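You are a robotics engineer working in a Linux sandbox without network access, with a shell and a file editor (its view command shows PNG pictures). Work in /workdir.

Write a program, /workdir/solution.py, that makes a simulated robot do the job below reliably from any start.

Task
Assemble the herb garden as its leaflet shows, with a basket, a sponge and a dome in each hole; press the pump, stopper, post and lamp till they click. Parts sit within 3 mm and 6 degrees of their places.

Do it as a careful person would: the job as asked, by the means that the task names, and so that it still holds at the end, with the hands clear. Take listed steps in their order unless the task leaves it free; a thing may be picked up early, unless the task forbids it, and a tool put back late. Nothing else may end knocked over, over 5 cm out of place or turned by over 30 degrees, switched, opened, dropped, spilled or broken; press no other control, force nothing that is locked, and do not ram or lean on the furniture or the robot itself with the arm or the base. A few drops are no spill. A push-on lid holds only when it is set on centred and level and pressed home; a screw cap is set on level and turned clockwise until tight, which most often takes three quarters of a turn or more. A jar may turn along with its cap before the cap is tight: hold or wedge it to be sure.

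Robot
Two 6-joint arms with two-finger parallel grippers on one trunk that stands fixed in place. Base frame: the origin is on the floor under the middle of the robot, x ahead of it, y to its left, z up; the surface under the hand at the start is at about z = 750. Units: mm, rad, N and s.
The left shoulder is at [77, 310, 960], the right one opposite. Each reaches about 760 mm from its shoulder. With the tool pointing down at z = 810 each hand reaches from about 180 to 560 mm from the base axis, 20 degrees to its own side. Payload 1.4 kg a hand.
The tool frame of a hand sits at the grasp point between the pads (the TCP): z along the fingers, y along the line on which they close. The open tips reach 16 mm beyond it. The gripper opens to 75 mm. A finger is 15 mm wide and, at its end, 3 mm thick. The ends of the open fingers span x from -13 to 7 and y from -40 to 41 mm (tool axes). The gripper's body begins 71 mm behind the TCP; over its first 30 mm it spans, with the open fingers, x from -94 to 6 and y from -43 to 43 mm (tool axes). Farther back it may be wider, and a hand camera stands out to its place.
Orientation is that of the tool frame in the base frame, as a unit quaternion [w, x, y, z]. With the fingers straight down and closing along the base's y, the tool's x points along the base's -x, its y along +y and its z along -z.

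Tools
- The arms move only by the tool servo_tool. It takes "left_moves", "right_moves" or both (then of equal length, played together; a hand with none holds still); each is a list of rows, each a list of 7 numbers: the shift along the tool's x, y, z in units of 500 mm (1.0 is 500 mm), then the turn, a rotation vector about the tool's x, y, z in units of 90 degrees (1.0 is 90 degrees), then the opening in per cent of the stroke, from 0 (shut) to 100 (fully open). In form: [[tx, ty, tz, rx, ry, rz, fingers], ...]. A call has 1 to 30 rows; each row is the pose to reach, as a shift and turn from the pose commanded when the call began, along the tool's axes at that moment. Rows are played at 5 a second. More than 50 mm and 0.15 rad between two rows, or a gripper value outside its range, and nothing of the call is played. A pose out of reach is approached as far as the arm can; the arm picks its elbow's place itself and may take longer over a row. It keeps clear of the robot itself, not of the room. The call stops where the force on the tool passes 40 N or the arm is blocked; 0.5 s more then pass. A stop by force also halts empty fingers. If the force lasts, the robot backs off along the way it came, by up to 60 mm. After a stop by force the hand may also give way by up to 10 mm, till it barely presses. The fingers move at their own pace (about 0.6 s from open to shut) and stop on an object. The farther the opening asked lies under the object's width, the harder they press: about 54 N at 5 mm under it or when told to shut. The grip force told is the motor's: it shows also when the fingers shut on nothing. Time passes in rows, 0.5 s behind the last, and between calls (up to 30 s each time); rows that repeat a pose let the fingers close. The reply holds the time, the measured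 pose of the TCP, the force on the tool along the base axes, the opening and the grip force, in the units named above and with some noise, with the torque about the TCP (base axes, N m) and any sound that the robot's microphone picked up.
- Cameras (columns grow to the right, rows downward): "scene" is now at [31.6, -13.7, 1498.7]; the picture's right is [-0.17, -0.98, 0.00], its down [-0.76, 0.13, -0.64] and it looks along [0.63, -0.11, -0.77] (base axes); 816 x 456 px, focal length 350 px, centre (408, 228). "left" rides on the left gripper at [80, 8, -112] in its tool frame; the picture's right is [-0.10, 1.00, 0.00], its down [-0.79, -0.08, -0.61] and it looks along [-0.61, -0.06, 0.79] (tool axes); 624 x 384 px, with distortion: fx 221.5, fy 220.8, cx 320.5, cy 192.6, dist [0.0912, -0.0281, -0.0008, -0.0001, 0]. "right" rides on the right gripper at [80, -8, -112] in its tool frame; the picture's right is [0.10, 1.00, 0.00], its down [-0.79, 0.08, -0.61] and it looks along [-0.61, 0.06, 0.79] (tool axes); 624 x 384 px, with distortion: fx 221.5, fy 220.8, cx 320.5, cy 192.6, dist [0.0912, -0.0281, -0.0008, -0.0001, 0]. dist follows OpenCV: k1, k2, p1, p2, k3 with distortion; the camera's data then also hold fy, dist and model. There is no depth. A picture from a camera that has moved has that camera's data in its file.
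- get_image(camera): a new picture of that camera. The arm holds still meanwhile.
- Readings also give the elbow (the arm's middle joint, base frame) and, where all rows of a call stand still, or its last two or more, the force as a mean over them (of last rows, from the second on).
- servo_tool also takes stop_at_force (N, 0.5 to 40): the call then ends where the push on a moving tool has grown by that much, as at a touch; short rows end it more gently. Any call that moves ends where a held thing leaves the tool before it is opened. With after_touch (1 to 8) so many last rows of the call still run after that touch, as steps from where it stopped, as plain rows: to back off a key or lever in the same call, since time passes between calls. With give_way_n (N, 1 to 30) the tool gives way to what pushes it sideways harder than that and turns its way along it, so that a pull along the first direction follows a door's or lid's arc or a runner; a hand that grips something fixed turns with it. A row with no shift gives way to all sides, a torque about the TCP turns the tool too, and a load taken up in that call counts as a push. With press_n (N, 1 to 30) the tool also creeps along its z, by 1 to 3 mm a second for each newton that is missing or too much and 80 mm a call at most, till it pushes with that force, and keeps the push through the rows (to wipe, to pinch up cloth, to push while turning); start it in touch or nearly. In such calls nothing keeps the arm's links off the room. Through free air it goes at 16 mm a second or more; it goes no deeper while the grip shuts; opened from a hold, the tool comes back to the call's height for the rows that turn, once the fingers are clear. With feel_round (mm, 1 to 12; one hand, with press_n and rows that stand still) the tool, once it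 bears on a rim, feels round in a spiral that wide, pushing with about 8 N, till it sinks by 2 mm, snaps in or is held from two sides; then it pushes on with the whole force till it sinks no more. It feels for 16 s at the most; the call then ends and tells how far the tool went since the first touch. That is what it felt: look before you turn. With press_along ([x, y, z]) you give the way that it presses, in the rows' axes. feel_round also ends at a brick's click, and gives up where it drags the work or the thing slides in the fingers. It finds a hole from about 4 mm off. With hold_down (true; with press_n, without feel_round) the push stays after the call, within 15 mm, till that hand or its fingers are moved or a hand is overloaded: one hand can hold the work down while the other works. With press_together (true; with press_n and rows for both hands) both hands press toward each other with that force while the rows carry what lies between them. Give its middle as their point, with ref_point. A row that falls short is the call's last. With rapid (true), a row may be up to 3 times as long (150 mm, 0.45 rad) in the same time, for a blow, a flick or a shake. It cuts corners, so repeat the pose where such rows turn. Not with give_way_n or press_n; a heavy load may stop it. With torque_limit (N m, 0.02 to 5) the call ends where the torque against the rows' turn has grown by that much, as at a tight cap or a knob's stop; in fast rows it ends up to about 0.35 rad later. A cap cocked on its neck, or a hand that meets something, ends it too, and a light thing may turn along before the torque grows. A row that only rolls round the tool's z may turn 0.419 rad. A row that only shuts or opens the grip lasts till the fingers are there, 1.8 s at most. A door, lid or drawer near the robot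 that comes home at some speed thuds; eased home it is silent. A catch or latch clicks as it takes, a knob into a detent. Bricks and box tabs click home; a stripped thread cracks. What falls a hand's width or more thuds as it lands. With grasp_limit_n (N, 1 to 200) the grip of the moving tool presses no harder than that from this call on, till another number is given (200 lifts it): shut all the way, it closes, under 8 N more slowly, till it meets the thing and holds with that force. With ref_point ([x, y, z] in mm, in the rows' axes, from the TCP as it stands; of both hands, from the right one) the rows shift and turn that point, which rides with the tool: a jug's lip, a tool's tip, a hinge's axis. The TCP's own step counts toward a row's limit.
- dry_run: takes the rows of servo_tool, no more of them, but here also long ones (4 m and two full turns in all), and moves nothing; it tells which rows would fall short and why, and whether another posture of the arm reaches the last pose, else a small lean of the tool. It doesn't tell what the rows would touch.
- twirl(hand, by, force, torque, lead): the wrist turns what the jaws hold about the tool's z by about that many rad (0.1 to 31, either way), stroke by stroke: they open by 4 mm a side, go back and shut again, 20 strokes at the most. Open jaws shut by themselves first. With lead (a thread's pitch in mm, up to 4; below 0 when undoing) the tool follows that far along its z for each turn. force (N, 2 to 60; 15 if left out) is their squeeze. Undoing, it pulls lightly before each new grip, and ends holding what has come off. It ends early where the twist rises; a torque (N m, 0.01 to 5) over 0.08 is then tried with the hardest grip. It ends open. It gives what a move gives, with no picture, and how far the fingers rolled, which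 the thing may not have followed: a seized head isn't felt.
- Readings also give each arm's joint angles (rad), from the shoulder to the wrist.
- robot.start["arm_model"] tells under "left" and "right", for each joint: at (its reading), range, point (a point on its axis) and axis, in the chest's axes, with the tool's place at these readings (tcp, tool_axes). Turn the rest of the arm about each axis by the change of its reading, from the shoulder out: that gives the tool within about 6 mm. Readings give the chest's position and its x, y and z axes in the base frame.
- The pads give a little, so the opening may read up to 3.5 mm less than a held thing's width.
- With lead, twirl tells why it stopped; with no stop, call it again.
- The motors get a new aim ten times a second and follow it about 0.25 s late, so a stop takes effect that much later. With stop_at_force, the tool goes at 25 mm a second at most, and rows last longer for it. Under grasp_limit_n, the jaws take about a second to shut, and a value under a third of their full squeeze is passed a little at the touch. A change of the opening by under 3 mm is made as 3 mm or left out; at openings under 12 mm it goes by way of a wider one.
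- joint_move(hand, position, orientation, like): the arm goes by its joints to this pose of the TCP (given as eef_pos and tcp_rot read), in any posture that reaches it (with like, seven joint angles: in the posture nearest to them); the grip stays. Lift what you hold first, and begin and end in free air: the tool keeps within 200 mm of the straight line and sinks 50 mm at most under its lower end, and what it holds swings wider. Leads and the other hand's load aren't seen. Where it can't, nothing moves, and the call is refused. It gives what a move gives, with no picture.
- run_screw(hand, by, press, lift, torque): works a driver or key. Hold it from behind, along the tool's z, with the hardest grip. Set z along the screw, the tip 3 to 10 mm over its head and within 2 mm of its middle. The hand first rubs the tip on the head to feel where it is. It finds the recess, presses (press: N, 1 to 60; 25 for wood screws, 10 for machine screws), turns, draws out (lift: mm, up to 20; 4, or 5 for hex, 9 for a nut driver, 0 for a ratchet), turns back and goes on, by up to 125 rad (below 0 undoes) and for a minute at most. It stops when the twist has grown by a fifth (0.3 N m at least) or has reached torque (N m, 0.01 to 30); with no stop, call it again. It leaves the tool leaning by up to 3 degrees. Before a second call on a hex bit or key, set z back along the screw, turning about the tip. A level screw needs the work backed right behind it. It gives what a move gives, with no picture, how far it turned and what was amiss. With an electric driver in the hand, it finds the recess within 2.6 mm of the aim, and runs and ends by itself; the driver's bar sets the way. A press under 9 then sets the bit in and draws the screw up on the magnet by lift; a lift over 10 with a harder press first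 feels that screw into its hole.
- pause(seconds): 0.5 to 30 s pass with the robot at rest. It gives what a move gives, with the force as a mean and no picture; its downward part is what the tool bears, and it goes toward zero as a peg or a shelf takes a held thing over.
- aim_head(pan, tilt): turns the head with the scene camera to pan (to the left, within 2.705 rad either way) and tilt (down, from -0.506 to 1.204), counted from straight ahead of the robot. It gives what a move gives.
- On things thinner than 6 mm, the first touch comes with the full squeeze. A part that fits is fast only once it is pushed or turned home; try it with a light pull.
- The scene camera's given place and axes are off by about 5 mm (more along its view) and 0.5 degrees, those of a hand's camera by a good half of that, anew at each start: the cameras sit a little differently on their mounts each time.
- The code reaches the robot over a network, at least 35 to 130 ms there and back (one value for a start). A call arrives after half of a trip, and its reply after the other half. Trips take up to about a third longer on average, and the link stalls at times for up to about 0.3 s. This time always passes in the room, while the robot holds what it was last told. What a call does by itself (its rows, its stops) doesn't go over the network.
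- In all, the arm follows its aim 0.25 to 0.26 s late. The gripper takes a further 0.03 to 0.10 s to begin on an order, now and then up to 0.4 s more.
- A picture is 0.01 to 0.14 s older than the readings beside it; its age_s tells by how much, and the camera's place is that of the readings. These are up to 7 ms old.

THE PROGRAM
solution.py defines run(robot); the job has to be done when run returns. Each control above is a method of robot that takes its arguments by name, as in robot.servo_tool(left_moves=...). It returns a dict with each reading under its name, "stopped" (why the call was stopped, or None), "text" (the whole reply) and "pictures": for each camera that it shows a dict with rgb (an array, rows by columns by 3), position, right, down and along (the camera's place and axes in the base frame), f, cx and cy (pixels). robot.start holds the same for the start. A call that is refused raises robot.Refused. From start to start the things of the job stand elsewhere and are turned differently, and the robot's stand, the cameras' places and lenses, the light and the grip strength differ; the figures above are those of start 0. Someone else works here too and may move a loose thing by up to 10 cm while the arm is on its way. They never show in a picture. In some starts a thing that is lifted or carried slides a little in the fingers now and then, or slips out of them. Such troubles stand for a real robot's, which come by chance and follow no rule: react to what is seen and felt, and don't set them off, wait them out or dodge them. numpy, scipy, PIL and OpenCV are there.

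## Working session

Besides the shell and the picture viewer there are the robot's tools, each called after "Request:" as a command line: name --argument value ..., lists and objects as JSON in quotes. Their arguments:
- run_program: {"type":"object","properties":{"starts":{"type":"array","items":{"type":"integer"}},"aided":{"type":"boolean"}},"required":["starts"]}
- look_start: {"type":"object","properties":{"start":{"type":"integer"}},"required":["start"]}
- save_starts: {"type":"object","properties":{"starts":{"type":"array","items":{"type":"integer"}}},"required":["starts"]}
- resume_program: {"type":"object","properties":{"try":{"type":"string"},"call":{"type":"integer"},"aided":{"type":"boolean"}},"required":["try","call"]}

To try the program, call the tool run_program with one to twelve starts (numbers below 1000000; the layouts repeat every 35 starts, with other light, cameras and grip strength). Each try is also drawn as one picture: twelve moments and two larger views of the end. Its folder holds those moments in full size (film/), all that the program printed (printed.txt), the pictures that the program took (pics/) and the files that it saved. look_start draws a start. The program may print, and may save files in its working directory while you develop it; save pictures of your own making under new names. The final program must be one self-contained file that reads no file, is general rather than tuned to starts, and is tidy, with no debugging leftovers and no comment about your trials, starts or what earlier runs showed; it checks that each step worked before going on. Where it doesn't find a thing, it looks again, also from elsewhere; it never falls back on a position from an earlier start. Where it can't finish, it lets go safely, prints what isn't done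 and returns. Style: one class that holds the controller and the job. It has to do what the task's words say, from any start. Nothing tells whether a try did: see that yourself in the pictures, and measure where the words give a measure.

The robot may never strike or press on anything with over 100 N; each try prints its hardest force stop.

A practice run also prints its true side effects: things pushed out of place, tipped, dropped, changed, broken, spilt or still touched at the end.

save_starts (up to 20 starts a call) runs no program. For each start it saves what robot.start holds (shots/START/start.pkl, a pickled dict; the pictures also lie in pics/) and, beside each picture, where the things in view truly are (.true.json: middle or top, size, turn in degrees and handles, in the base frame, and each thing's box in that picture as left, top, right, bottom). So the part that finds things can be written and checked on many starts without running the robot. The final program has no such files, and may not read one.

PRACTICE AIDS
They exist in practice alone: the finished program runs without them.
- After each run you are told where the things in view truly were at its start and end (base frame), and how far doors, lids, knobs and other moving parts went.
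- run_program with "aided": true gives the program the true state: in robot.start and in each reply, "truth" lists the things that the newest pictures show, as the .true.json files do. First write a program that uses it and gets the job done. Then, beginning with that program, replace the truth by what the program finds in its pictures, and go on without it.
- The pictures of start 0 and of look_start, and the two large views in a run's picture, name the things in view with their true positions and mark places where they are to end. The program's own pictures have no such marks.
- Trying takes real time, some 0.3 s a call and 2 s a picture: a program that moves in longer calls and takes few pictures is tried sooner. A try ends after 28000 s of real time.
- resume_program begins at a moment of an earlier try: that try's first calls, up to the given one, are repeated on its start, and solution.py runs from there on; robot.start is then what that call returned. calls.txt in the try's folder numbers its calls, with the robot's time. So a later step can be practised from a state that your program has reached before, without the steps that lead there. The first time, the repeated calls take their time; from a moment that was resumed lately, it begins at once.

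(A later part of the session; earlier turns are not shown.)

```bash
cd /workdir/src; cat e_see.py
```

```text
# -------------------------------------------------------------------------------- the job

# Spreads of a part's pose: shifts in mm and turns in rad, in its own frame.
STANDING = np.array([.35, .35, .001, 1e-5, 1e-5, .004])  # from one picture to the next
UNSURE = np.array([8, 8, .01, 1e-4, 1e-4, .12])
SEATED = np.array([.05, .05, .05, 1e-4, 1e-4, 1e-4])
FREE = np.array([4, 4, 4, .1, .1, .1])
# Those of a held part, at the pinch: y runs from finger to finger and z upward.
GRIPPED = np.array([1.2, .4, 1.2, .008, .02, .01])
CREEPING = np.array([.1, .05, .7, .001, .008, .002])  # from one picture to the next
SLIPPED = np.array([.7, .2, 5, .004, .01, .004])
KNOCKED = np.array([.8, .2, 5, .004, .12, .004])
HEAD_ERROR = np.array([5, 5, 7, .009, .009, .009])
GROPING = [(0, 0), (0, 0), *circle(1.8, 0)[::9, :2]]
DARK = ('basket', 'sponge', 'pump')
WORKSPACE = (420, -150), (250, 520)  # middle and extent
PLAY = np.array([3, 3, 3, .003, .004, .004, .006, .006, .006])  # of an arm's foot and joints


class HerbGarden:
    """Controls both arms and assembles the herb garden.

    One filter holds the errors of the three cameras and the poses of all things. Each of them
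    has a slot in doubt, their common covariance.
    """

    def __init__(self, robot):
        self.robot, self.reading, self.doubt = robot, robot.start, np.zeros((0, 0))
        self.head = Record(name='scene', held=None, gains=[], state=np.zeros(6), slot=self.new_slot(covariance(HEAD_ERROR)))
        self.arms = self.left, self.right = self.new_arm('left', -1), self.new_arm('right', 1)
        self.kit = [Record(kind=name, shape=RACKED.get(name, kind.shape), material=kind.material, core=kind.core,
                           T=None, holder=None, match=None, last_seen=None, mistaken=[], place=None, done=False,
                           drift=covariance(STANDING), slot=self.new_slot(covariance(UNSURE)))
                    for name, kind in KINDS.items() for _ in range(kind.count)]
        self.tank = next(thing for thing in self.kit if thing.kind == 'tank')
        self.last_arm = self.last_moved = self.right
        self.clicks, self.placed, self.trouble = 0, None, None

    def new_slot(self, doubt):
        self.doubt = block_diag(self.doubt, doubt)
        return slice(len(self.doubt) - len(doubt), len(self.doubt))

    def forget(self, thing, doubt):
        """Marks a thing's pose as known only within this covariance."""
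        self.doubt[thing.slot], self.doubt[:, thing.slot] = 0, 0
        self.doubt[thing.slot, thing.slot] = doubt

    def new_arm(self, name, sign):
        """An arm's state is what its readings miss: joint offsets, a shift of its foot, and joint play."""
        arm = Record(name=name, sign=sign, state=np.zeros(15), mount=MOUNTS[name], mount_looks=0, gains=[], held=None,
                     mount_weight=np.diag([1 / 3] * 3 + [1 / .004] * 3) ** 2, grip=75.0, hold=0,
                     pinch=None, slip=SLIPPED, plan=None, tried=[])
        arm.command = self.read_pose(arm)
        arm.last_seen = backward(sign, arm.command)
        tip = jacobian(sign, backward(sign, pose((400, -200 * sign, 830)) @ tool(0, 0)))[:3] / 7
        offsets = np.eye(6) / .05 ** 2 + tip.T @ tip
        arm.slot = self.new_slot(block_diag(np.linalg.inv(offsets), np.diag(PLAY ** 2)))
        return arm

    # ---------------------------------------------------------------- where everything is

    def read_pose(self, arm):
        w, x, y, z = self.reading[arm.name + '_tcp_rot']
        return pose(self.reading[arm.name + '_eef_pos'], Rotation.from_quat([x, y, z, w]).as_matrix())

    def opening(self, arm):
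        return self.reading[arm.name + '_opening']

    @staticmethod
    def fading(arm, q):
        """The share of the joint play last seen that still holds at these joint angles."""
        return np.exp(-(np.linalg.norm(q - arm.last_seen) / .9) ** 2)

    def true_pose(self, arm, q, state=None):
        state = arm.state if state is None else state
        play = self.fading(arm, q) * state[6:]
        return pose(play[:3]) @ forward(arm.sign, q + state[:6] + play[3:])

    def joints_for(self, arm, T):
        """The joint readings at which the tool truly stands at T."""
        play = self.fading(arm, backward(arm.sign, T) - arm.state[:6]) * arm.state[6:]
        return backward(arm.sign, pose(-play[:3]) @ T) - arm.state[:6] - play[3:]

    def joints(self, arm):
        return backward(arm.sign, self.read_pose(arm))

    def hand(self, arm):
        return self.true_pose(arm, self.joints(arm))

    def where(self, thing):
        """A thing's pose is kept relative to its holder: a hand, the tank or nothing."""
        if thing.holder is None:
            return thing.T
        return (self.hand(thing.holder) if self.is_held(thing) else self.where(thing.holder)) @ thing.T

    def is_held(self, thing):
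        return among(thing.holder, self.arms)

    def other(self, arm):
        return self.left if arm is self.right else self.right

    @property
    def things(self):
        """The things of the kit whose places are known."""
        return [thing for thing in self.kit if thing.T is not None and (thing.holder is not self.tank or self.tank.T is not None)]

    def missing(self, kind):
        return [thing for thing in self.kit if thing.kind == kind and thing.T is None]

    def loosen(self, thing, T):
        """Notes that a thing is on its own at about this pose, or at an unknown one."""
        if self.is_held(thing):
            thing.holder.held = None
        thing.last_seen, thing.T, thing.holder, thing.done = self.where(thing), T, None, False
        if T is not None:
            self.forget(thing, covariance(UNSURE if lean(T) < 2 else FREE, level(T)))
            thing.drift = covariance(STANDING, level(T))

    def note_grip(self, arm):
        """Notes that the held part has newly come to rest in the fingers."""
        pinch = inv(arm.held.T) @ PINCH
        arm.pinch = pose(pinch[:3, 3]) @ spin(heading(pinch @ spin(90)) - 90)
        self.forget(arm.held, covariance(GRIPPED, arm.pinch))
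        arm.held.drift = covariance(CREEPING, arm.pinch)

    def all(self, kind):
        return [thing for thing in self.things if thing.kind == kind]

    def loose(self, kind):
        return [thing for thing in self.all(kind) if thing.holder is None]

    def floor(self, places, tanks=(), rims=False):
        """Height of the table or tray at each place, or of the floor or deck of a given tank, or near a tray's rim."""
        height = np.full(np.shape(places)[:-1], TABLE)
        parts = [((152, 172), TRAY_RIM), ((133, 153), TRAY_FLOOR)] if rims else [((140, 160), TRAY_FLOOR)]
        floors = [(tray.T, *part) for part in parts for tray in self.all('tray')]
        floors += [(tank.T, (116, 63), 6 if tank.shape is TANK else 74) for tank in tanks]
        for T, extent, z in floors:
            local = (np.asarray(places)[..., :2] - T[:2, 3]) @ T[:2, :2]
            height = np.where((np.abs(local) < extent).all(-1), TABLE + z, height)
        return height

    # ----------------------------------------------------------------------------- seeing

    def eye_pose(self, view, state):
        if view.eye is self.head:
            return view.told @ from_twist(state)
        return self.true_pose(view.eye, view.q, state) @ view.eye.mount

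    def in_view(self, view, thing):
        """A thing's pose in the camera's frame."""
        if thing.holder is view.eye:
            return inv(view.eye.mount) @ thing.T
        return inv(view.T) @ self.where(thing)

    def covers(self, view):
        """All that may hide something in this view, as (thing or None, shape, pose in the camera's frame)."""
        found = [(thing, thing.shape, self.in_view(view, thing)) for thing in self.things if thing.shape.hulls]
        for arm in self.arms:
            T, body = (inv(arm.mount), PALM) if arm is view.eye else (inv(view.T) @ self.hand(arm), HAND)
            found += [(None, body, T), *[(None, FINGERS[side], T @ shift(y=side * self.opening(arm) / 2)) for side in FINGERS]]
        return found

    @staticmethod
    def trace(view, thing, T, covers):
        """Outline of a thing at T, less what the covers hide."""
        def apart(shape, place):
            ranges = np.linalg.norm([T[:3, 3], place[:3, 3]], axis=1)
            halves = np.arcsin(np.minimum(np.array([thing.shape.radius, shape.radius]) / ranges, 1))
            return np.arccos(np.clip(T[:3, 3] @ place[:3, 3] / ranges.prod(), -1, 1)) > halves.sum()
        near = [(shape, place) for other, shape, place in covers
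                if other is None or other is not thing and not apart(shape, place)]
        return outline(view, thing.shape, T, near)

    def snap(self, eye):
        """Takes a picture and places its camera by what is known so far."""
        picture = self.robot.get_image(camera=eye.name)['pictures'][eye.name]
        gains = balance(picture) if len(eye.gains) < 3 else None
        if gains is not None:
            eye.gains.append(gains)
        view = read_picture(picture, np.mean(eye.gains, 0) if eye.gains else 1)
        view.eye = eye
        for arm in self.arms:
            if arm.held is not None and arm is not eye:
                self.age(arm, self.joints(arm))
        if eye is not self.head:
            view.q, view.opening = backward(eye.sign, view.told @ inv(MOUNTS[eye.name])), self.opening(eye)
            self.age(eye, view.q)
            if eye.held is None and view.opening > 50 and eye.mount_looks < 6:
                self.match_fingers(view)
        view.T = self.eye_pose(view, eye.state)
        return view

    def age(self, arm, q):
        """Lets what is known of an arm's play fade, now that it has moved on to these joint angles."""
        kept = np.r_[np.ones(6), np.full(9, self.fading(arm, q))]
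        stirred = min(.15, .01 + 10 * np.linalg.norm(q - arm.last_seen))
        arm.state, arm.last_seen = arm.state * kept, q
        self.doubt[arm.slot] *= kept[:, None]
        self.doubt[:, arm.slot] *= kept
        self.doubt[arm.slot, arm.slot] += np.diag(np.r_[np.full(6, 1e-7), PLAY ** 2 * (1 + stirred - kept[6:] ** 2)])

    def match_fingers(self, view):
        """Finds where the camera really sits on the hand from the open fingers in its picture."""
        arm, mount = view.eye, view.eye.mount
        for reach in (12, 9, 6, 4, 3, 2) if arm.mount_looks < 2 else (3, 2):
            rows = []
            for side, finger in FINGERS.items():
                T = inv(mount) @ shift(y=side * view.opening / 2)
                line = outline(view, finger, T)
                rows.append(np.c_[slopes(view, line, T)[1], np.transpose(find_edges(view, line, reach))][line.pixels[:, 1] < 250])
            slope, offset, weight = np.split(np.vstack(rows), (6, 7), 1)
            step, total = robust_step(slope, offset[:, 0], weight[:, 0], reach, arm.mount_weight, to_twist(inv(arm.mount) @ mount))
            mount = mount @ from_twist(step)
        arm.mount, arm.mount_weight, arm.mount_looks = mount, total / (3 if arm.mount_looks < 2 else 1), arm.mount_looks + 1

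    def sweep(self, view, things, doubt, pivot, count):
        """The twist about a pivot in the camera's frame, within the doubt, that best lays these things on the picture."""
        covers = self.covers(view)
        placed = [(thing, self.in_view(view, thing)) for thing in things]
        lines = [(self.trace(view, thing, T, covers), T) for thing, T in placed]
        points = np.vstack([np.zeros((0, 3))] + [apply(inv(pivot) @ T, line.points) for line, T in lines])
        if len(points) < 20:
            return np.zeros(6)
        some = np.linspace(0, len(points) - 1, min(250, len(points))).astype(int)
        line = Record(normals=np.vstack([line.normals for line, _ in lines])[some],
                      material=np.concatenate([line.material for line, _ in lines])[some])
        root, random, best = np.linalg.cholesky(doubt), np.random.default_rng(0), np.zeros((1, 6))
        for count, width, gap in ((count, 1.3, 3), (600, .4, 2.5), (400, .15, 2)):
            tries = np.vstack([best, best[np.arange(count) % len(best)] + width * random.normal(size=(count, 6))])
            moves = tries @ root.T
            moved = points[some] @ Rotation.from_rotvec(-moves[:, 3:]).as_matrix() + moves[:, None, :3]
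            scores = agreement(view, line, project(view, apply(pivot, moved)), gap) * (1 - .004 * (tries ** 2).sum(1))
            best = tries[np.argsort(-scores)[:10]]
        return root @ best[0]

    def measure(self, view, thing, covers, reach):
        """Slopes, offsets and weights of a thing's edges; sets its match from 0 to 1, or None if it is unseen."""
        T = self.in_view(view, thing)
        line, thing.match = self.trace(view, thing, T, covers), None
        if len(line.points) < 10:
            return None
        offset, weight = find_edges(view, line, reach)
        trust = trusted(weight * EDGE_WEIGHT, offset, reach) + 1e-9
        swelling = (1 - (1 + EDGE_BIAS ** 2 * trust.sum()) ** -.5) * trust / trust.sum()
        own, camera, offset = [rows - swelling @ rows for rows in (*slopes(view, line, T), offset)]
        thing.match = np.mean(weight * np.exp(-(offset / (.75 * reach)) ** 2))
        return Record(thing=thing, line=line, own=own, camera=camera, offset=offset, weight=weight * EDGE_WEIGHT)

    def match_one(self, view, thing, doubt, reaches=(4, 3, 2, 2)):
        """Moves one thing alone until its outline lies on the picture's edges."""
        before = thing.T
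        for reach in reaches:
            edges = self.measure(view, thing, self.covers(view), reach)
            if edges is not None:
                step, _ = robust_step(edges.own, edges.offset, edges.weight, reach, np.linalg.inv(doubt),
                                      to_twist(inv(before) @ thing.T))
                thing.T = thing.T @ from_twist(step)

    def sweep_eye(self, view, things):
        """The change of the camera's state, within its doubt, that best lays these things on the picture."""
        eye = view.eye
        slope, doubt = derivative(lambda state: self.eye_pose(view, state), eye.state), self.doubt[eye.slot, eye.slot]
        spread = slope @ doubt @ slope.T
        twist = self.sweep(view, things, spread, np.eye(4), 8000 if np.trace(spread[3:, 3:]) > .001 else 1500)
        return doubt @ slope.T @ np.linalg.solve(spread, to_twist(inv(from_twist(twist))))

    def filter_rows(self, view, edges, eye_moves):
        """How a thing's edges move with each entry of the filter, their offsets and their weights."""
        thing, holder, own = edges.thing, edges.thing.holder, edges.own
        slope = np.zeros((len(own), len(self.doubt)))
        slope[:, thing.slot] = own
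        if holder is not view.eye:
            slope[:, view.eye.slot] = edges.camera @ eye_moves
            if holder is self.tank:
                slope[:, holder.slot] = own @ derivative(lambda twist: from_twist(twist) @ thing.T, np.zeros(6))
            elif holder is not None:
                q = self.joints(holder)
                slope[:, holder.slot] = own @ derivative(lambda state: self.true_pose(holder, q, state) @ thing.T, holder.state)
        return slope, edges.offset, edges.weight * (thing.match > .25)

    def match(self, view, things):
        """Moves the camera and the things until their outlines lie on the picture's edges. Tells whether they do."""
        eye, eyes, known = view.eye, [self.head, *self.arms], self.things
        poses, states, prior = [thing.T for thing in known], [other.state for other in eyes], np.linalg.inv(self.doubt)
        fixed, drift = [thing for thing in things if not self.is_held(thing)], np.zeros(len(prior))

        def move():
            for thing, T in zip(known, poses):
                thing.T = T @ from_twist(drift[thing.slot])
            for other, state in zip(eyes, states):
                other.state = state + drift[other.slot]
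            view.T = self.eye_pose(view, eye.state)
        drift[eye.slot] = self.sweep_eye(view, fixed)
        for reach in (7, 5, 4, 3, 3, 2, 2):
            move()
            covers, eye_moves = self.covers(view), derivative(lambda state: self.eye_pose(view, state), eye.state)
            seen = [edges for thing in things for edges in [self.measure(view, thing, covers, reach)] if edges]
            if seen:
                rows = [self.filter_rows(view, edges, eye_moves) for edges in seen]
                step, total = robust_step(*map(np.concatenate, zip(*rows)), reach, prior, drift)
                drift += step
        fitting = sum(len(edges.offset) for edges in seen if edges.thing.match > .4 and among(edges.thing, fixed))
        placed = fitting >= 60 if fixed else bool(seen)
        if placed:
            self.doubt = np.linalg.inv(total)
        drift *= placed
        move()
        return placed

    def refit(self, view, thing, spread, frame):
        """Tries poses round a thing's supposed one, spread in a frame on it. Tells whether one fits clearly better."""
        def shown():
            return len(self.trace(view, thing, self.in_view(view, thing), self.covers(view)).points) + 1
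        before, score, count = thing.T, self.likeness(view, thing), shown()
        twist = self.sweep(view, [thing], covariance(spread), self.in_view(view, thing) @ frame, 2500)
        thing.T = before @ frame @ from_twist(twist) @ inv(frame)
        self.match_one(view, thing, covariance(spread, frame))
        surprise = np.linalg.norm(to_twist(inv(before @ frame) @ thing.T @ frame) / spread)
        if self.likeness(view, thing) * min(1, shown() / count) ** .5 > max(score + .07 + .02 * surprise, .3):
            return True
        thing.T = before
        return False

    def follow_post(self, view, post):
        """Finds how far the held post has slid, by the step from its shaft to its dark pin. Tells whether it has."""
        T, slides = self.in_view(view, post), np.arange(-20, 45, .5)
        eye = inv(T)[:2, 3]
        front = np.sign(eye) * (np.abs(eye) == np.abs(eye).max())

        def brightness(half, heights):
            points = np.array([(*(front * half + front[::-1] * side), z) for z in heights for side in (-4, 0, 4)])
            return tone(sample(view.rgb, project(view, apply(T, points - slides[:, None, None] * (0, 0, 1)))))[..., 0].mean(1)
        steps = brightness((13.5, 10.5), (155, 157, 159)) - brightness((9, 6), (161, 163, 165, 168))
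        slide = slides[steps.argmax()]
        self.note('post slide %.1f step %.2f' % (slide, steps.max()))
        if steps.max() < .7 or abs(slide) < 4:
            return False
        post.T = post.T @ shift(z=-slide)
        return True

    def look(self, eye):
        """Takes a picture and corrects all that is known by it."""
        view, load = self.snap(eye), eye.held
        for thing in self.things:
            self.doubt[thing.slot, thing.slot] += thing.drift
        if load is not None:
            moved = self.follow_post(view, load) if load.kind == 'post' else self.refit(view, load, eye.slip, eye.pinch)
            if moved or eye.slip is KNOCKED:
                self.note_grip(eye)
        eye.slip = SLIPPED
        if not self.match(view, self.things) and load is not None:
            self.match(view, [load])
        return view

    # ---------------------------------------------------------------------------- finding

    @staticmethod
    def core(thing):
        radius, height = thing.core
        return np.vstack([circle(radius, height)[::3], circle(radius / 2, height)[::6]])

    def search(self, view, thing, centre, extent):
        """Likely standing poses of a thing within the extent round a place, as (score, pose)."""
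        back, big = inv(view.T), thing.core[0] > 30
        pitch = np.linalg.norm(view.T[:3, 3] - [*centre[:2], TABLE]) / view.focal[0] * (3 if big else 1.3)
        axes = [np.arange(c - e, c + e, pitch) for c, e in zip(centre, np.broadcast_to(extent, 2))]
        places = np.stack(np.meshgrid(*axes), -1).reshape(-1, 2)
        places = np.c_[places, np.full(len(places), TABLE) if thing.kind in ('tray', 'tank') else self.floor(places, self.all('tank'))]
        colour = filling(view, thing.material, project(view, apply(back, places[:, None] + self.core(thing))))
        likely = colour > max(.15, .45 * colour.max())
        places, colour, found = places[likely], colour[likely], []
        tiles = places[:, :2] // (200 if big else 80)
        turns = (48, 135) if thing.kind == 'tray' else (0, KINDS[thing.kind].repeat or 1)  # trays stand lengthwise
        yaws = range(*turns, 3 if big or thing.kind == 'lamp' else 10)
        for tile in np.unique(tiles, axis=0):
            here = np.flatnonzero((tiles == tile).all(1))
            for yaw in yaws:
                line = outline(view, thing.shape, back @ pose(places[here].mean(0)) @ spin(yaw))
                if len(line.points) < 12:
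                    continue
                some = np.linspace(0, len(line.points) - 1, min(70, len(line.points))).astype(int)
                pixels = project(view, apply(back, places[here, None] + apply(spin(yaw), line.points[some])))
                line = Record(normals=line.normals[some], material=line.material[some])
                scores = colour[here] * agreement(view, line, pixels, 2.5 if big else 1.5)
                found += [(scores[i], pose(places[here[i]]) @ spin(yaw)) for i in np.argsort(-scores)[:3 if big else 40]]
        return found

    def likeness(self, view, thing):
        """How well a thing's edges and colour fit the picture where it is thought to be, from 0 to 1."""
        covers = self.covers(view)
        edges = self.measure(view, thing, covers, 2)
        if edges is None:
            return 0
        core = apply(self.in_view(view, thing), self.core(thing))
        for other, shape, place in covers:
            if other is not thing:
                core = core[~hidden(apply(inv(place), core), inv(place)[:3, 3], shape.hulls, 0)]
        pixels = project(view, core)
        pixels = pixels[in_picture(view, pixels)]
        colour = filling(view, thing.material, pixels) if len(pixels) > 3 else .6
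        return (thing.match * agreement(view, edges.line, edges.line.pixels[None], 1.5)[0] * colour) ** (1 / 3)

    def is_taken(self, thing, T):
        """Whether the thing would stand within another one at T."""
        if thing.kind == 'tray':
            return any(distance(T, other.T) < 270 for other in self.all('tray') if other is not thing)
        radius, height = thing.core
        points = apply(T, np.vstack([circle(radius, z)[::6] for z in (height / 2, height)] + [[0, 0, height / 2]]))
        return any(clearance(apply(inv(self.where(other)), points), other.shape.hulls) < 0 for other in self.things
                   if not among(thing, (other, other.holder)) and distance(T, self.where(other)) < 200)

    def find(self, view, thing, candidates):
        """Puts a missing thing at the best of the candidate poses, if one fits. Tells whether one did."""
        tried, best = [], (.45, None)
        for _, T in sorted(candidates, key=first, reverse=True):
            if any(distance(T, other) < 15 and abs(wrap(heading(T) - heading(other))) < 25 for other in tried):
                continue
            mistaken = view.eye is self.head and any(distance(T, other) < 15 for other in thing.mistaken)
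            if not mistaken and not self.is_taken(thing, T):
                tried.append(T)
                thing.T = T
                self.match_one(view, thing, covariance(UNSURE, level(T)))
                best = max(best, (self.likeness(view, thing), thing.T), key=first)
            if len(tried) == 5:
                break
        thing.match, thing.T = best
        if thing.T is not None:
            self.loosen(thing, thing.T)
        return thing.T is not None

    def discover(self, view, kinds, areas=None):
        """Looks in a view for the missing things of these kinds; in the areas (middle, extent), else where they belong."""
        for kind in kinds:
            usual = [WORKSPACE] if kind in ('tray', 'tank') else [(tray.T[:2, 3], 145) for tray in self.all('tray')]
            missing = self.missing(kind)
            candidates = missing and [entry for area in areas or usual for entry in self.search(view, missing[0], *area)]
            for thing in missing:
                if not self.find(view, thing, candidates):
                    break
```

```bash
cd /workdir/src; sed -n 1,270p g_hands.py
```

```text
    # ---------------------------------------------------------------------------- planning

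    @staticmethod
    def grasp(thing, side, tilt):
        """The tool's pose in a part's frame when it faces the part from this side."""
        grip, angle = GRIPS[thing.kind], np.radians(tilt)
        return shift(0, grip.y, grip.tip + 6 * np.cos(angle) + 7 * abs(np.sin(angle))) @ tool(side, tilt) @ inv(PINCH)

    @staticmethod
    def alike(thing):
        """The turns about its axis that leave a part looking the same."""
        return [spin(angle) for angle in range(0, 360, KINDS[thing.kind].repeat or 15)]

    @staticmethod
    def bearing(arm, place):
        """Direction from the shoulder to a place, in degrees."""
        return np.degrees(np.arctan2(*(place - shoulder(arm.sign))[1::-1]))

    def strain(self, arm, T, lift):
        """How awkward a tool pose and the one above it are for the arm, or if it was tried in vain; infinite if out of reach."""
        low, high = [self.joints_for(arm, shift(z=z) @ T) for z in (0, lift)]
        free = min(leeway(low), leeway(high))
        cramped = max(0, 220 - np.linalg.norm((apply(T, -WRIST_TO_TOOL[:3, 3]) - shoulder(arm.sign))[:2])) / 20
        tried = 4 * sum(distance(T, other) < 30 and angle_between(T, other) < .4 for other in arm.tried)
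        return np.inf if free < .08 else 30 * max(0, .35 - free) + abs(low[5]) + 2 * abs(low[4] - np.pi / 2) + cramped + tried

    def crowding(self, arm, T, opening, lift, ignore=()):
        """How near the open hand comes to things on its way down to T; infinite if it would touch one."""
        gap = min(self.room(arm, shift(z=z) @ T, opening, ignore=[*ignore, self.other(arm)]) for z in (0, lift / 2, lift))
        return np.inf if gap < 1 else max(0, 7 - gap)

    def best_turn(self, arm, thing, T, grasp, opening, lift):
        """Of the turns that leave the part at T looking the same, the handiest one, as (cost, turn)."""
        best = (np.inf, None)
        for cost, turned in sorted([(self.strain(arm, T @ turned @ grasp, lift), turned) for turned in self.alike(thing)],
                                   key=first):
            if cost < best[0]:
                best = min(best, (cost + self.crowding(arm, T @ turned @ grasp, opening, lift, [thing]), turned), key=first)
        return best

    def seat_turn(self, arm, thing, target, grasp, width):
        fit = FITS[thing.kind]
        return self.best_turn(arm, thing, shift(z=max(fit.stages[-1][0], 0)) @ target, grasp, width + 12, fit.arrive + 5)

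    def plan(self, thing, target):
        """The handiest arm, grasp and turn for taking a part to the target pose, or None.

        Where room is short, the hand comes down a little aside, and a finger pushes the part over as it shuts.
        """
        best, grip = (np.inf, None), GRIPS[thing.kind]
        for aside, tilt, arm, (side, width) in itertools.product((0, 8, -8, 16, -16), TILTS, self.arms, grip.widths.items()):
            cost = abs(aside) + max(tilt / 6, -tilt / 2) + (arm is not self.last_arm)
            grasp, opening = self.grasp(thing, side, tilt), min(75, width + grip.lift / 2 + 2 * abs(aside))
            if cost < best[0]:
                taking, before = self.best_turn(arm, thing, self.where(thing), grasp @ shift(y=aside), opening - 6, grip.lift)
                if cost + taking < best[0]:
                    putting, after = self.seat_turn(arm, thing, target, grasp, width)
                    if cost + taking + putting < best[0]:
                        best = cost + taking + putting, Record(arm=arm, grasp=before @ grasp, aside=aside, width=width,
                                                               opening=opening, turn=after @ inv(before))
        return best[1]

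    def choose(self, kind, base, seats):
        """The next loose part, its seat and the plan for it.

        A part that lies on the tank goes first, then the side of the last arm; far seats go before near ones.
        """
        side = self.last_arm.sign
        loose = sorted(self.loose(kind), key=lambda thing: (distance(thing.T, self.tank.T) > 150, side * thing.T[1, 3]))
        for thing, seat in itertools.product(loose, sorted(seats, key=lambda seat: (self.where(base) @ seat)[:2, 3] @ (-1, side))):
            plan = self.plan(thing, self.where(base) @ seat)
            if plan is not None:
                plan.base, plan.seat, plan.tries = base, seat, 0
                plan.arm.tried += [thing.T @ plan.grasp, self.where(base) @ seat @ plan.turn @ plan.grasp]
                return thing, plan
        raise RuntimeError(f'no {kind} can be taken to its seat')

    def plan_press(self, thing):
        """The handiest arm for pressing on a seated part, and the tool's pose in the part's frame."""
        (top, opening), best = PRESSED[thing.kind], (np.inf, None, None)
        for tilt, arm, yaw in itertools.product(range(0, 45, 5), self.arms, range(0, 360, 30)):
            touch = shift(z=top) @ tool(yaw, tilt) @ inv(FINGERTIPS)
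            cost = tilt / 4 + 2 * (arm is not self.last_arm) + self.strain(arm, self.where(thing) @ touch, 40)
            if cost < best[0]:
                best = min(best, (cost + self.crowding(arm, self.where(thing) @ touch, opening, 40, [thing]), arm, touch), key=first)
        if best[1] is None:
            raise RuntimeError(f'the {thing.kind} cannot be reached')
        best[1].tried.append(self.where(thing) @ best[2])
        return best[1:]

    def viewpoint(self, arm, place, sight, yaw, ignore=()):
        """The handiest tool pose from about this direction that has the place at a point of sight, as (cost, pose)."""
        best = (np.inf, None)
        for tilt, off in itertools.product((12, 22, 34, 46), (0, -20, 20, -40, 40)):
            T = pose(place) @ tool(yaw + off, tilt) @ inv(sight)
            cost = tilt / 10 + abs(off) / 10 + self.strain(arm, T, 0)
            if cost < best[0] and self.room(arm, T, 75, ignore=ignore) > 25:
                best = cost, T
        return best

    # ---------------------------------------------------------------------------- looking

    def peer(self, place):
        """Looks at a place with the free hand that gets there best, else with the head."""
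        options = [(*self.viewpoint(arm, place, AHEAD, self.bearing(arm, place), self.arms), arm)
                   for arm in self.arms if arm.held is None]
        _, T, arm = min(options, key=first)
        if T is None:
            return self.overview()
        self.use(arm)
        self.travel(arm, T, grip=75)
        return self.look(arm)

    def overview(self):
        for arm in self.arms:
            self.park(arm)
        return self.look(self.head)

    def seek(self, kind):
        """Looks for the missing things of a kind, with the head and then with the hands from place to place."""
        if self.missing(kind) and kind not in DARK:
            self.discover(self.overview(), [kind], [WORKSPACE])
        last = [thing.last_seen[:2, 3] for thing in self.missing(kind) if thing.last_seen is not None]
        places = last + [tray.T[:2, 3] for tray in self.all('tray')][::-1]
        around = itertools.product((260, 400, 540), range(-600, 400, 190))
        for place in places + sorted(map(np.array, around), key=lambda other: np.linalg.norm(other - (places or [0])[0])):
            if self.missing(kind):
                self.discover(self.peer(np.r_[place, TABLE + 50]), [kind], [(place, 170)])
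        if self.missing(kind):
            raise RuntimeError(f'a {kind} is nowhere to be seen')

    def confirm(self, view, thing):
        """Makes sure that a loose thing is where it is thought to be. If it is not, looks round for it and raises an error."""
        self.note('confirm %s %.2f' % (thing.kind, self.likeness(view, thing)))
        if self.likeness(view, thing) > .4:
            return
        before = thing.T
        self.loosen(thing, None)
        self.discover(view, [thing.kind], [(before[:2, 3], 130)])
        if thing.T is None:
            thing.mistaken.append(before)
        if thing.T is None or distance(thing.T, before) > 12 or angle_between(thing.T, before) > .2:
            raise RuntimeError(f'the {thing.kind} is not where it was')

    def check_tank(self, eyes):
        """Looks with these cameras and makes sure that the tank has stayed in its place."""
        for eye in eyes:
            view = self.look(eye)
            matches = [thing.match for thing in (self.tank, *self.all('deck'))
                       if thing.match is not None and among(self.tank, (thing, thing.holder))]
            if max(matches, default=1) < .4 and eye is not self.head and not (eye.held and eye.held.kind in TALL):
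                self.confirm(view, self.tank)

    def watch(self, arm, place):
        """Brings the other hand to look at a place from the side. Gives the cameras that see the place."""
        other = self.other(arm)
        T = self.viewpoint(other, place, BETWEEN_FINGERS, 80 * other.sign)[1]
        if T is None:
            return [arm, self.head]
        self.travel(other, T, grip=75)
        return [arm, other, self.head]

    def astray(self, view, thing, slack=1.0):
        """The pose in which a view shows a placed part out of its seat, or None if it sits there."""
        seated, middle = thing.T, shift(z=thing.core[1])
        aside = np.linalg.norm((self.where(thing) - self.where(thing.place.base) @ thing.place.seat)[:2, 3])
        self.refit(view, thing, FREE, middle)
        seen, likeness = self.where(thing), self.likeness(view, thing)
        off, thing.T = to_twist(inv(seated @ middle) @ thing.T @ middle), seated
        self.note('seated %s %.2f -> %.2f %s %s aside %.1f' % (thing.kind, self.likeness(view, thing), likeness, off[:3], np.degrees(off[3:]), aside))
        tipped = np.hypot(*off[3:5]) * thing.core[0] * (thing.kind == 'deck')
        excess = max(np.hypot(*off[:2]) / 4, (off[2] + tipped) / FITS[thing.kind].proud, .35 / (likeness + 1e-6))
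        return seen if excess > slack or thing.kind == 'dome' and aside > 2.7 else None

    def inspect(self, thing):
        """Takes a close look at a placed part. Gives its pose if it is out of its seat, else None."""
        return self.astray(self.peer(apply(self.where(thing), (0, 0, thing.core[1]))), thing)

    # ---------------------------------------------------------------------------- handling

    def take(self, thing, plan):
        """Grips a thing where it stands."""
        arm, above, approach = plan.arm, shift(z=GRIPS[thing.kind].lift), plan.grasp @ shift(y=plan.aside)
        self.use(arm)
        self.travel(arm, above @ thing.T @ approach, shake=True, grip=plan.opening)
        for _ in range(3):
            self.confirm(self.look(arm), thing)
            goal = thing.T @ approach
            if np.linalg.norm(self.miss(arm, above @ goal)[:2]) < 5:
                break
            self.settle(arm, above @ goal, 2)
        self.glide(arm, goal, exact=True)
        self.note('down', arm, goal)
        if self.miss(arm, goal)[2] > 10:
            raise RuntimeError(f'the fingers met something over the {thing.kind}')
        self.squeeze(arm, 0, GRIPS[thing.kind].force)
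        if not -7.5 < self.opening(arm) - plan.width < 3:
            raise RuntimeError(f'the fingers missed the {thing.kind}')
        slid = to_twist(inv(self.hand(arm) @ PINCH) @ goal @ PINCH) * (1, 0, 1, 0, 1, 0)
        plan.origin, thing.T = goal @ inv(plan.grasp), PINCH @ from_twist(slid) @ inv(PINCH) @ inv(plan.grasp)
        thing.holder, arm.held, arm.hold, arm.plan = arm, thing, self.opening(arm), plan
        self.note_grip(arm)
        if thing.kind in RACKED:
            thing.shape = KINDS[thing.kind].shape

    def let_go(self, arm):
        thing = arm.held
        self.relax(arm)
        self.loosen(thing, self.where(thing))
        self.squeeze(arm, min(75, arm.hold + 15))
        self.rise(arm, GRIPS[thing.kind].lift)

    def put_back(self, arm):
        """Sets the held part down where it was taken from."""
        thing, place = arm.held, arm.plan.origin
        self.travel(arm, shift(z=35) @ place @ inv(thing.T), shake=True)
        self.look(arm)
        self.settle(arm, shift(z=25) @ place @ inv(thing.T), 1.2, thing.T)
        self.glide(arm, place @ inv(thing.T))
        self.let_go(arm)
        self.loosen(thing, place)

    def seat_pose(self, arm, x=0, y=0, z=0):
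        """The tool's pose that has the held part this far from its seat."""
        return shift(x, y, z) @ self.where(arm.plan.base) @ arm.plan.seat @ arm.plan.turn @ inv(arm.held.T)

    def align(self, arm, eyes, x, y):
        """Brings the held part to rest just over its seat. Tells whether it hangs free there."""
        thing, fit = arm.held, FITS[arm.held.kind]
        for _ in range(3):
            goal = self.seat_pose(arm, x, y, fit.hover)
            self.settle(arm, goal, fit.play, thing.T)
            if self.clicked(thing) or self.miss(arm, goal, thing.T)[2] > HELD_UP:
                return False
            self.check_tank(eyes)
            self.note('hover', arm, self.seat_pose(arm, x, y, fit.hover), thing.T)
            miss = self.miss(arm, self.seat_pose(arm, x, y, fit.hover), thing.T)
            if np.hypot(*miss[:2]) < 1.5 * fit.play and miss[2] > -4:
                break
        return True

    def lower(self, arm, x, y):
        """Lowers the held part into its seat. Tells whether it went in."""
        thing, fit, goal = arm.held, FITS[arm.held.kind], self.seat_pose(arm, x, y)
        for z, limit in fit.stages:
            self.glide(arm, shift(z=z) @ goal)
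            self.note('in %d' % z, arm, goal, thing.T)
            miss = self.miss(arm, goal, thing.T)
            if self.clicked(thing):
                return True
            if miss[2] > limit or thing.kind == 'deck' and np.hypot(*miss[3:5]) > .015:
                return False
        if thing.kind in TALL:
            self.bear_down(arm, goal, thing.T, fit.proud)
        if thing.kind == 'dome':
            self.settle(arm, self.seat_pose(arm, z=1.5), 1, thing.T)
            self.note('centred', arm, self.seat_pose(arm), thing.T)
            return np.linalg.norm(self.miss(arm, self.seat_pose(arm, z=1.5), thing.T)[:3]) < 3.5
        return True

    def insert(self, arm):
        """Takes the held part to its seat and lowers it into it. Where it meets a rim, it tries again a little aside."""
        thing, fit, eyes = arm.held, FITS[arm.held.kind], [arm]
        self.use(arm)
        self.look(arm)
        arm.plan.tries += 1
        if arm.plan.tries > 2 or self.strain(arm, self.seat_pose(arm), fit.arrive) == np.inf:
            self.put_back(arm)
            raise RuntimeError(f'the {thing.kind} does not reach its seat in this grip')
```

```bash
cd /workdir/src; sed -n 271,530p g_hands.py; cat ../dev/build.py ../dev/ed.py ../dev/e.py | head -80
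```

```text
        self.travel(arm, self.seat_pose(arm, z=fit.arrive), shake=True)
        if thing.kind in TALL:
            eyes = self.watch(arm, apply(self.where(arm.plan.base) @ arm.plan.seat, (0, 0, 22)))
        self.check_tank(eyes)
        for x, y in GROPING:
            if self.align(arm, eyes, x, y) and self.lower(arm, x, y) or self.clicked(thing):
                return
            arm.slip = KNOCKED
            self.glide(arm, self.seat_pose(arm, x, y, fit.hover + 15))
            self.look(arm)
        self.put_back(arm)
        raise RuntimeError(f'the {thing.kind} does not go into its seat')

    def count_seated(self, thing, base, seat, height):
        """From now on a part counts as sitting in a seat, though it may still stand this high in it."""
        thing.T, thing.holder, thing.drift = inv(self.tank.T) @ self.where(base) @ seat, self.tank, covariance(SEATED)
        play = 2 if thing.kind == 'dome' else .7
        self.forget(thing, covariance([play, play, .05, 1e-4, 1e-4, .005]))
        thing.place, self.placed = Record(base=base, seat=seat, height=height), thing

    def leave_seated(self, arm):
        thing, base, seat = arm.held, arm.plan.base, arm.plan.seat
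        height = np.clip((self.where(thing) - self.where(base) @ seat)[2, 3], 0, FITS[thing.kind].proud)
        self.let_go(arm)
        self.count_seated(thing, base, seat, height)

    def sits_already(self, kind, base, seats):
        """Looks whether a part that was last known to be at a free seat has ended up in it."""
        for thing, seat in itertools.product(self.missing(kind) + self.loose(kind), seats):
            before, goal = thing.T, self.where(base) @ seat
            last = thing.last_seen if before is None else before
            if last is not None and np.linalg.norm((last - goal)[:2, 3]) < 25:
                self.count_seated(thing, base, seat, FITS[kind].proud / 2)
                if self.inspect(thing) is None:
                    return True
                self.loosen(thing, before)
        return False

    def bear_down(self, arm, goal, point, height, forces=PUSHES):
        """Pushes a frame that rides on the tool down toward its place at the goal, harder and harder until a click."""
        clicks, down = self.clicks, np.array([0, 0, -1])
        load = np.r_[down, np.cross(goal[:3, :3] @ point[:3, 3], down)]
        bend = jacobian(arm.sign, self.joints_for(arm, goal)).T @ load / STIFFNESS
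        for force in forces:
            q = self.joints_for(arm, shift(z=np.clip(self.miss(arm, goal, point)[2], 0, height)) @ goal)
            self.send(arm, self.rows_through(arm, [q + force * bend], 12))
            self.note('press %d' % force, arm, goal, point)
            if self.clicks > clicks or self.miss(arm, goal, point)[2] < -10:
                break
        self.send(arm, self.rows_through(arm, [q], 10))
        self.note('eased', arm, goal, point)

    def press(self, thing):
        """Presses with the fingertips on a placed part."""
        (arm, touch), height = self.plan_press(thing), thing.place.height
        self.use(arm)
        self.travel(arm, shift(z=height + 25) @ self.where(thing) @ touch, shake=True, grip=PRESSED[thing.kind][1])
        self.look(arm)
        goal = self.where(thing) @ touch
        self.settle(arm, shift(z=height + 10) @ goal, 1.5, FINGERTIPS)
        self.glide(arm, shift(z=height) @ goal)
        self.bear_down(arm, goal, FINGERTIPS, height, PUSHES if thing.kind in CLICKING else PUSHES[:3])
        self.glide(arm, shift(z=height + 30) @ goal)

    def clicked(self, thing):
        return thing.kind in CLICKING and self.clicks > CLICKING.index(thing.kind)

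    def press_home(self, thing):
        """Checks a placed part and presses it where that is needed. Gives its pose if it is out of its seat, else None."""
        seen = self.astray(self.look(self.last_arm), thing, .55 if thing.kind == 'dome' else 1)
        if seen is not None:
            seen = self.inspect(thing)
        centred = seen is None or np.linalg.norm((seen - self.where(thing))[:2, 3]) < 4
        if centred and thing.kind in CLICKING:
            for _ in range(2):
                self.press(thing)
                if self.clicked(thing):
                    return None
            return self.where(thing) @ shift(z=thing.place.height)
        if centred and seen is not None and thing.kind in PRESSED:
            self.press(thing)
            return self.astray(self.look(self.last_arm), thing)
        return seen

    def secure(self):
        """Counts the part just placed as done once it is home, or else as loose again."""
        thing = self.placed
        seen = None if self.clicked(thing) else self.press_home(thing)
        if seen is not None:
            self.note('ASTRAY')
            self.loosen(thing, seen)
            return
        thing.done, self.left.tried, self.right.tried = True, [], []
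        if thing.kind == 'deck':
            self.tank.shape, self.tank.material, self.tank.core = COVERED_TANK, GREEN, (50, TANK_RIM)
        if thing.kind in TALL:
            self.review()

    def review(self):
        """Makes sure that a click has not jolted a dome out of its seat."""
        self.overview()
        for dome in [dome for dome in self.all('dome') if dome.done and dome.match is not None and dome.match < .45]:
            seen = self.inspect(dome)
            if seen is not None and dome.match is not None:
                self.note('ASTRAY')
                self.loosen(dome, seen)

    # ---------------------------------------------------------------------------- the tank

    def tank_way(self):
        """Poses by which the tank slides to the near end of the lane between the trays, its peg away."""
        right, left = sorted([tray.T[:2, 3] for tray in self.all('tray')], key=lambda place: place[1])
        near, lane = max(left[0] - 105, 270), (left[1] + right[1]) / 2
        now = np.r_[self.tank.T[:2, 3], wrap(heading(self.tank.T) + 90)]
        stops = [now, (near, lane + 22, 0)]
        if abs(now[2]) > 20:
            stops[1:1] = [(max(near, 340), lane, now[2]), (max(near, 340), lane, 0)]
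        way = [point for a, b in zip(stops, stops[1:])
               for point in np.linspace(a, b, int(np.linalg.norm(np.subtract(a, b) * (1, 1, 2)) / 15) + 2)[1:]]
        return [shift(x, y, TABLE) @ spin(yaw - 90) for x, y, yaw in way]

    def plan_slide(self, way):
        """The grasp of the tank's peg that follows the way farthest."""
        best, seated = (0, None), [thing for thing in self.things if thing.holder is self.tank]
        for tilt, arm, (side, width) in itertools.product(range(0, 50, 8), self.arms, GRIPS['tank'].widths.items()):
            grasp, ignore = self.grasp(self.tank, side, tilt), [self.tank, self.other(arm), *seated]
            cost = self.strain(arm, self.tank.T @ grasp, 40)
            if cost < np.inf and self.crowding(arm, self.tank.T @ grasp, 35, 40) < np.inf:
                reached = list(itertools.takewhile(lambda T: self.strain(arm, T @ grasp, 40) < np.inf
                                                   and self.room(arm, T @ grasp, 35, ignore=ignore) > 12, way))
                gain = len(reached) - (cost + tilt / 8) / 20
                best = max(best, (gain, Record(arm=arm, grasp=grasp, aside=0, width=width, opening=35, way=reached)), key=first)
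        return best[1]

    def slide_tank(self):
        """Slides the tank by its peg to where both hands reach all of it."""
        tank = self.tank
        for _ in range(5):
            way = self.tank_way()
            if distance(tank.T, way[-1]) < 22 and abs(wrap(heading(tank.T) + 90)) < 7:
                return
            plan = self.plan_slide(way)
            if plan is None:
                return
            self.note('slide %s %d/%d' % (plan.arm.name, len(plan.way), len(way)))
            self.take(tank, plan)
            arm, goal = plan.arm, plan.way[-1] @ inv(tank.T)
            self.send(arm, self.rows_through(arm, [self.joints_for(arm, T @ inv(tank.T)) for T in plan.way], 12))
            for _ in range(2):
                self.send(arm, self.rows_through(arm, [self.aim(arm) + .8 * (self.joints_for(arm, goal) - self.joints(arm))], 8))
                self.note('slid', arm, goal, tank.T)
            self.leave_tank(arm)
            self.confirm(self.look(arm), tank)

    def leave_tank(self, arm):
        self.let_go(arm)
        self.loosen(self.tank, shift(*self.tank.T[:2, 3], TABLE) @ spin(heading(self.tank.T)))

    # ----------------------------------------------------------------------------- the job

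    def survey(self):
        """Finds the kit: the light things with the head, the small dark ones with a hand."""
        for arm in self.arms:
            self.park(arm)
        scene = self.snap(self.head)
        self.discover(scene, [kind for kind in KINDS if kind not in DARK])
        self.match(scene, self.things)
        self.seek('tray')
        self.seek('tank')
        for arm in (self.right, self.left):
            self.use(arm)
            self.travel(arm, shift(330, self.tank.T[1, 3] - 130 * arm.sign, 940) @ tool(15 * arm.sign, 15), shake=True)
            self.look(arm)
        for tray in self.all('tray'):
            if any(distance(tray.T, dome.T) < 200 for dome in self.all('dome')):
                self.discover(self.peer(tray.T[:3, 3] + (75, 0, 60)), RACKED, [(tray.T[:2, 3], 145)])
        self.discover(scene, ['pump'])

    def fit(self, kind, base, seats):
        """Brings one part to one of the free seats."""
        self.seek('tank')
        base = self.all(base)[0]
        if self.trouble is not None and self.sits_already(kind, base, seats):
            return
        self.seek(kind)
        arm = next((arm for arm in self.arms if arm.held is not None), None)
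        if arm is None:
            if kind != 'lamp':
                self.slide_tank()
            thing, plan = self.choose(kind, base, seats)
            self.take(thing, plan)
            arm = plan.arm
            self.rise(arm)
        if not self.clicked(arm.held):
            self.insert(arm)
        self.leave_seated(arm)

    def recover(self):
        """Brings the working hand clear of the things after a setback."""
        arm = self.last_moved
        if arm.held is self.tank:
            self.leave_tank(arm)
        else:
            self.relax(arm)
            if arm.held is None:
                self.squeeze(arm, min(75, self.opening(arm) + 15))
            elif self.clicked(arm.held):
                return
            if self.room(arm, self.hand(arm), self.opening(arm), arm.held and (arm.held, arm.held.T)) < 20:
                self.rise(arm, 30)

    def persist(self, action, *arguments):
        """Does a thing, again after each setback up to a limit. Tells whether it was done."""
        for _ in range(7):
            try:
                if self.trouble is not None:
                    self.recover()
                action(*arguments)
                self.trouble = None
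                return True
            except (RuntimeError, self.robot.Refused) as error:
                self.note('SETBACK %s' % error)
                self.trouble = error
        return False

    def withdraw(self):
        """Sets down what is still held and takes both hands clear."""
        for arm in self.arms:
            if arm.held is not None and self.clicked(arm.held):
                self.leave_seated(arm)
            elif arm.held is not None:
                self.use(arm)
                self.put_back(arm)
        for arm in self.arms:
            self.park(arm)

    def steps_left(self):
        """The leaflet's steps that still have free seats, with those seats."""
        taken = [thing.place.seat for thing in self.kit if thing.done]
        steps = [(kind, base, [seat for seat in seats if not among(seat, taken)]) for kind, base, seats in STEPS]
        return [step for step in steps if step[2]]

    def assemble(self):
        going = self.persist(self.survey)
        for _ in range(len(self.kit) + 10):
            if going and self.steps_left():
                going = self.persist(self.fit, *self.steps_left()[0]) and self.persist(self.secure)
        if self.steps_left():
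            left = ', '.join(f'{len(seats)} x {kind}' for kind, _, seats in self.steps_left())
            print(f'Not done: {left} ({self.trouble or "a part does not stay in its seat"}).')
        self.persist(self.withdraw)
import glob,sys,re
s=''.join(open(f).read() for f in sorted(glob.glob('/workdir/src/[a-y]_*.py')))
if len(sys.argv)>1: s+='\n'+''.join(open('/workdir/dev/'+f).read() for f in sys.argv[1:])
else: s=''.join(l for l in s.splitlines(True) if not l.strip().startswith('self.note('))+open('/workdir/src/z_run.py').read()
compile(s,'solution.py','exec'); open('/workdir/solution.py','w').write(s); print(s.count('\n'),'lines')
def sub(f,a,b,n=1):
    f='/workdir/src/'+{'a':'a_geometry','b':'b_shapes','c':'c_camera','d':'d_kit','e':'e_see','f':'f_move','g':'g_hands','h':'h_job'}.get(f,f)+'.py'
    s=open(f).read(); assert s.count(a)>=1,(f,a); open(f,'w').write(s.replace(a,b,n))
def between(f,a,b,new):
    f='/workdir/src/'+{'a':'a_geometry','b':'b_shapes','c':'c_camera','d':'d_kit','e':'e_see','f':'f_move','g':'g_hands','h':'h_job'}.get(f,f)+'.py'
    s=open(f).read(); i=s.index(a); j=s.index(b,i) if b else len(s); open(f,'w').write(s[:i]+new+s[j:])
from ed import *
between('d',"# How each part is held.","TILTS = ",'''# How each part is held. widths: by the direction (degrees) in which the hand faces it; y and tip: the place
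# of the pinch and the height of the fingertips on it; lift: how far above that the fingers are clear of it;
# force: of the grip.
GRIPS = dict(
    tank=Record(widths={0: 12, 90: 18, 180: 12, 270: 18}, y=PEG[1], tip=83, lift=40, force=200),
    pump=Record(widths={0: 32, 90: 42}, y=0, tip=14, lift=46, force=200),
    deck=Record(widths={90: 14, 270: 14}, y=2, tip=10, lift=40, force=200),
    stopper=Record(widths={0: 26}, y=0, tip=11.5, lift=40, force=200),
    basket=Record(widths={0: 40}, y=0, tip=38, lift=40, force=10),
    sponge=Record(widths={0: 27}, y=0, tip=43, lift=40, force=5),
    dome=Record(widths={0: 47}, y=0, tip=9, lift=46, force=8),
    post=Record(widths={0: 21, 90: 27}, y=0, tip=112, lift=88, force=200),
    lamp=Record(widths={90: 32, 270: 32}, y=-4, tip=7.5, lift=40, force=200))
# How each part goes in. play: how far off its seat it may start. Heights over the seat: arrive, where it is
# clear of the tank; hover, from which it is lowered; stages, each an aim and the height that it must then be
# under; proud, up to which it counts as seated.
FITS = dict(
    pump=Record(play=.7, arrive=90, hover=16, stages=[(-2, 4.5)], proud=4.5),
    deck=Record(play=.6, arrive=31, hover=16, stages=[(-4, 6)], proud=2.5),
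    stopper=Record(play=.7, arrive=32, hover=17, stages=[(-1, 5)], proud=5),
    basket=Record(play=1.2, arrive=60, hover=45, stages=[(26, 33), (2, 8)], proud=6),
    sponge=Record(play=1.2, arrive=70, hover=55, stages=[(36, 43), (13, 19)], proud=6),
    dome=Record(play=.8, arrive=37, hover=22, stages=[(2, 7.5)], proud=5),
    post=Record(play=.7, arrive=61, hover=31, stages=[(12, 19), (3, 12)], proud=12),
    lamp=Record(play=.7, arrive=46, hover=31, stages=[(12, 19), (8, 17)], proud=15))
''')
sub('d',"WATCHED = ('post', 'lamp')  # the hand that holds them cannot see their seats","TALL = ('post', 'lamp')  # their seats are hidden from the hand that holds them, and they are pressed in its grip")
sub('g','WATCHED','TALL',9)
sub('f','''        gaps = [(points[:, 2] - self.floor(points, rims=True)).min(), clearance(points, [ROBOT_PLATE]),
                clearance(apply(T, BODY_POINTS), [ROBOT_PLATE]) - 28,
                (self.back_edge()''','''        told = forward(arm.sign, self.joints_for(arm, T))
        gaps = [(points[:, 2] - self.floor(points, rims=True)).min(), clearance(points, [ROBOT_PLATE]),
                clearance(apply(told, BODY_POINTS), [ROBOT_PLATE]) - 31,
                np.hypot(*(apply(told, CAMERA_POINTS) - shoulder(arm.sign)).T[:2]).min() - 72,
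                (self.back_edge()''')
sub('g','''        grip = GRIPS[thing.kind]
        return self.best_turn(arm, thing, shift(z=max(grip.stages[-1][0], 0)) @ target, grasp, width + 12, grip.hover + 20)''',
'''        fit = FITS[thing.kind]
        return self.best_turn(arm, thing, shift(z=max(fit.stages[-1][0], 0)) @ target, grasp, width + 12, fit.arrive + 5)''')
sub('g',"plan.base, plan.seat = base, seat","plan.base, plan.seat, plan.tries = base, seat, 0")
sub('g','''the part just placed out of its seat''','''a placed part out of its seat''')
sub('g',"self.where(self.placed.base) @ self.placed.seat)","self.where(thing.place.base) @ thing.place.seat)")
sub('g',"/ GRIPS[thing.kind].proud, .35","/ FITS[thing.kind].proud, .35")
sub('g','''        return seen if excess > slack or thing.kind == 'dome' and aside > 2.7 else None
''','''        return seen if excess > slack or thing.kind == 'dome' and aside > 2.7 else None

    def inspect(self, thing):
        """Takes a close look at a placed part. Gives its pose if it is out of its seat, else None."""
        return self.astray(self.peer(apply(self.where(thing), (0, 0, thing.core[1]))), thing)
''')
between('g',"    def align(","    def bear_down(",'''    def align(self, arm, eyes, x, y):
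        """Brings the held part to rest just over its seat. Tells whether it hangs free there."""
        thing, fit = arm.held, FITS[arm.held.kind]
        for _ in range(3):
            goal = self.seat_pose(arm, x, y, fit.hover)
            self.settle(arm, goal, fit.play, thing.T)
            if self.clicked(thing) or self.miss(arm, goal, thing.T)[2] > HELD_UP:
                return False
            self.check_tank(eyes)
            self.note('hover', arm, self.seat_pose(arm, x, y, fit.hover), thing.T)
            miss = self.miss(arm, self.seat_pose(arm, x, y, fit.hover), thing.T)
            if np.hypot(*miss[:2]) < 1.5 * fit.play and miss[2] > -4:
                break
        return True

    def lower(self, arm, x, y):
        """Lowers the held part into its seat. Tells whether it went in."""
        thing, fit, goal = arm.held, FITS[arm.held.kind], self.seat_pose(arm, x, y)
```

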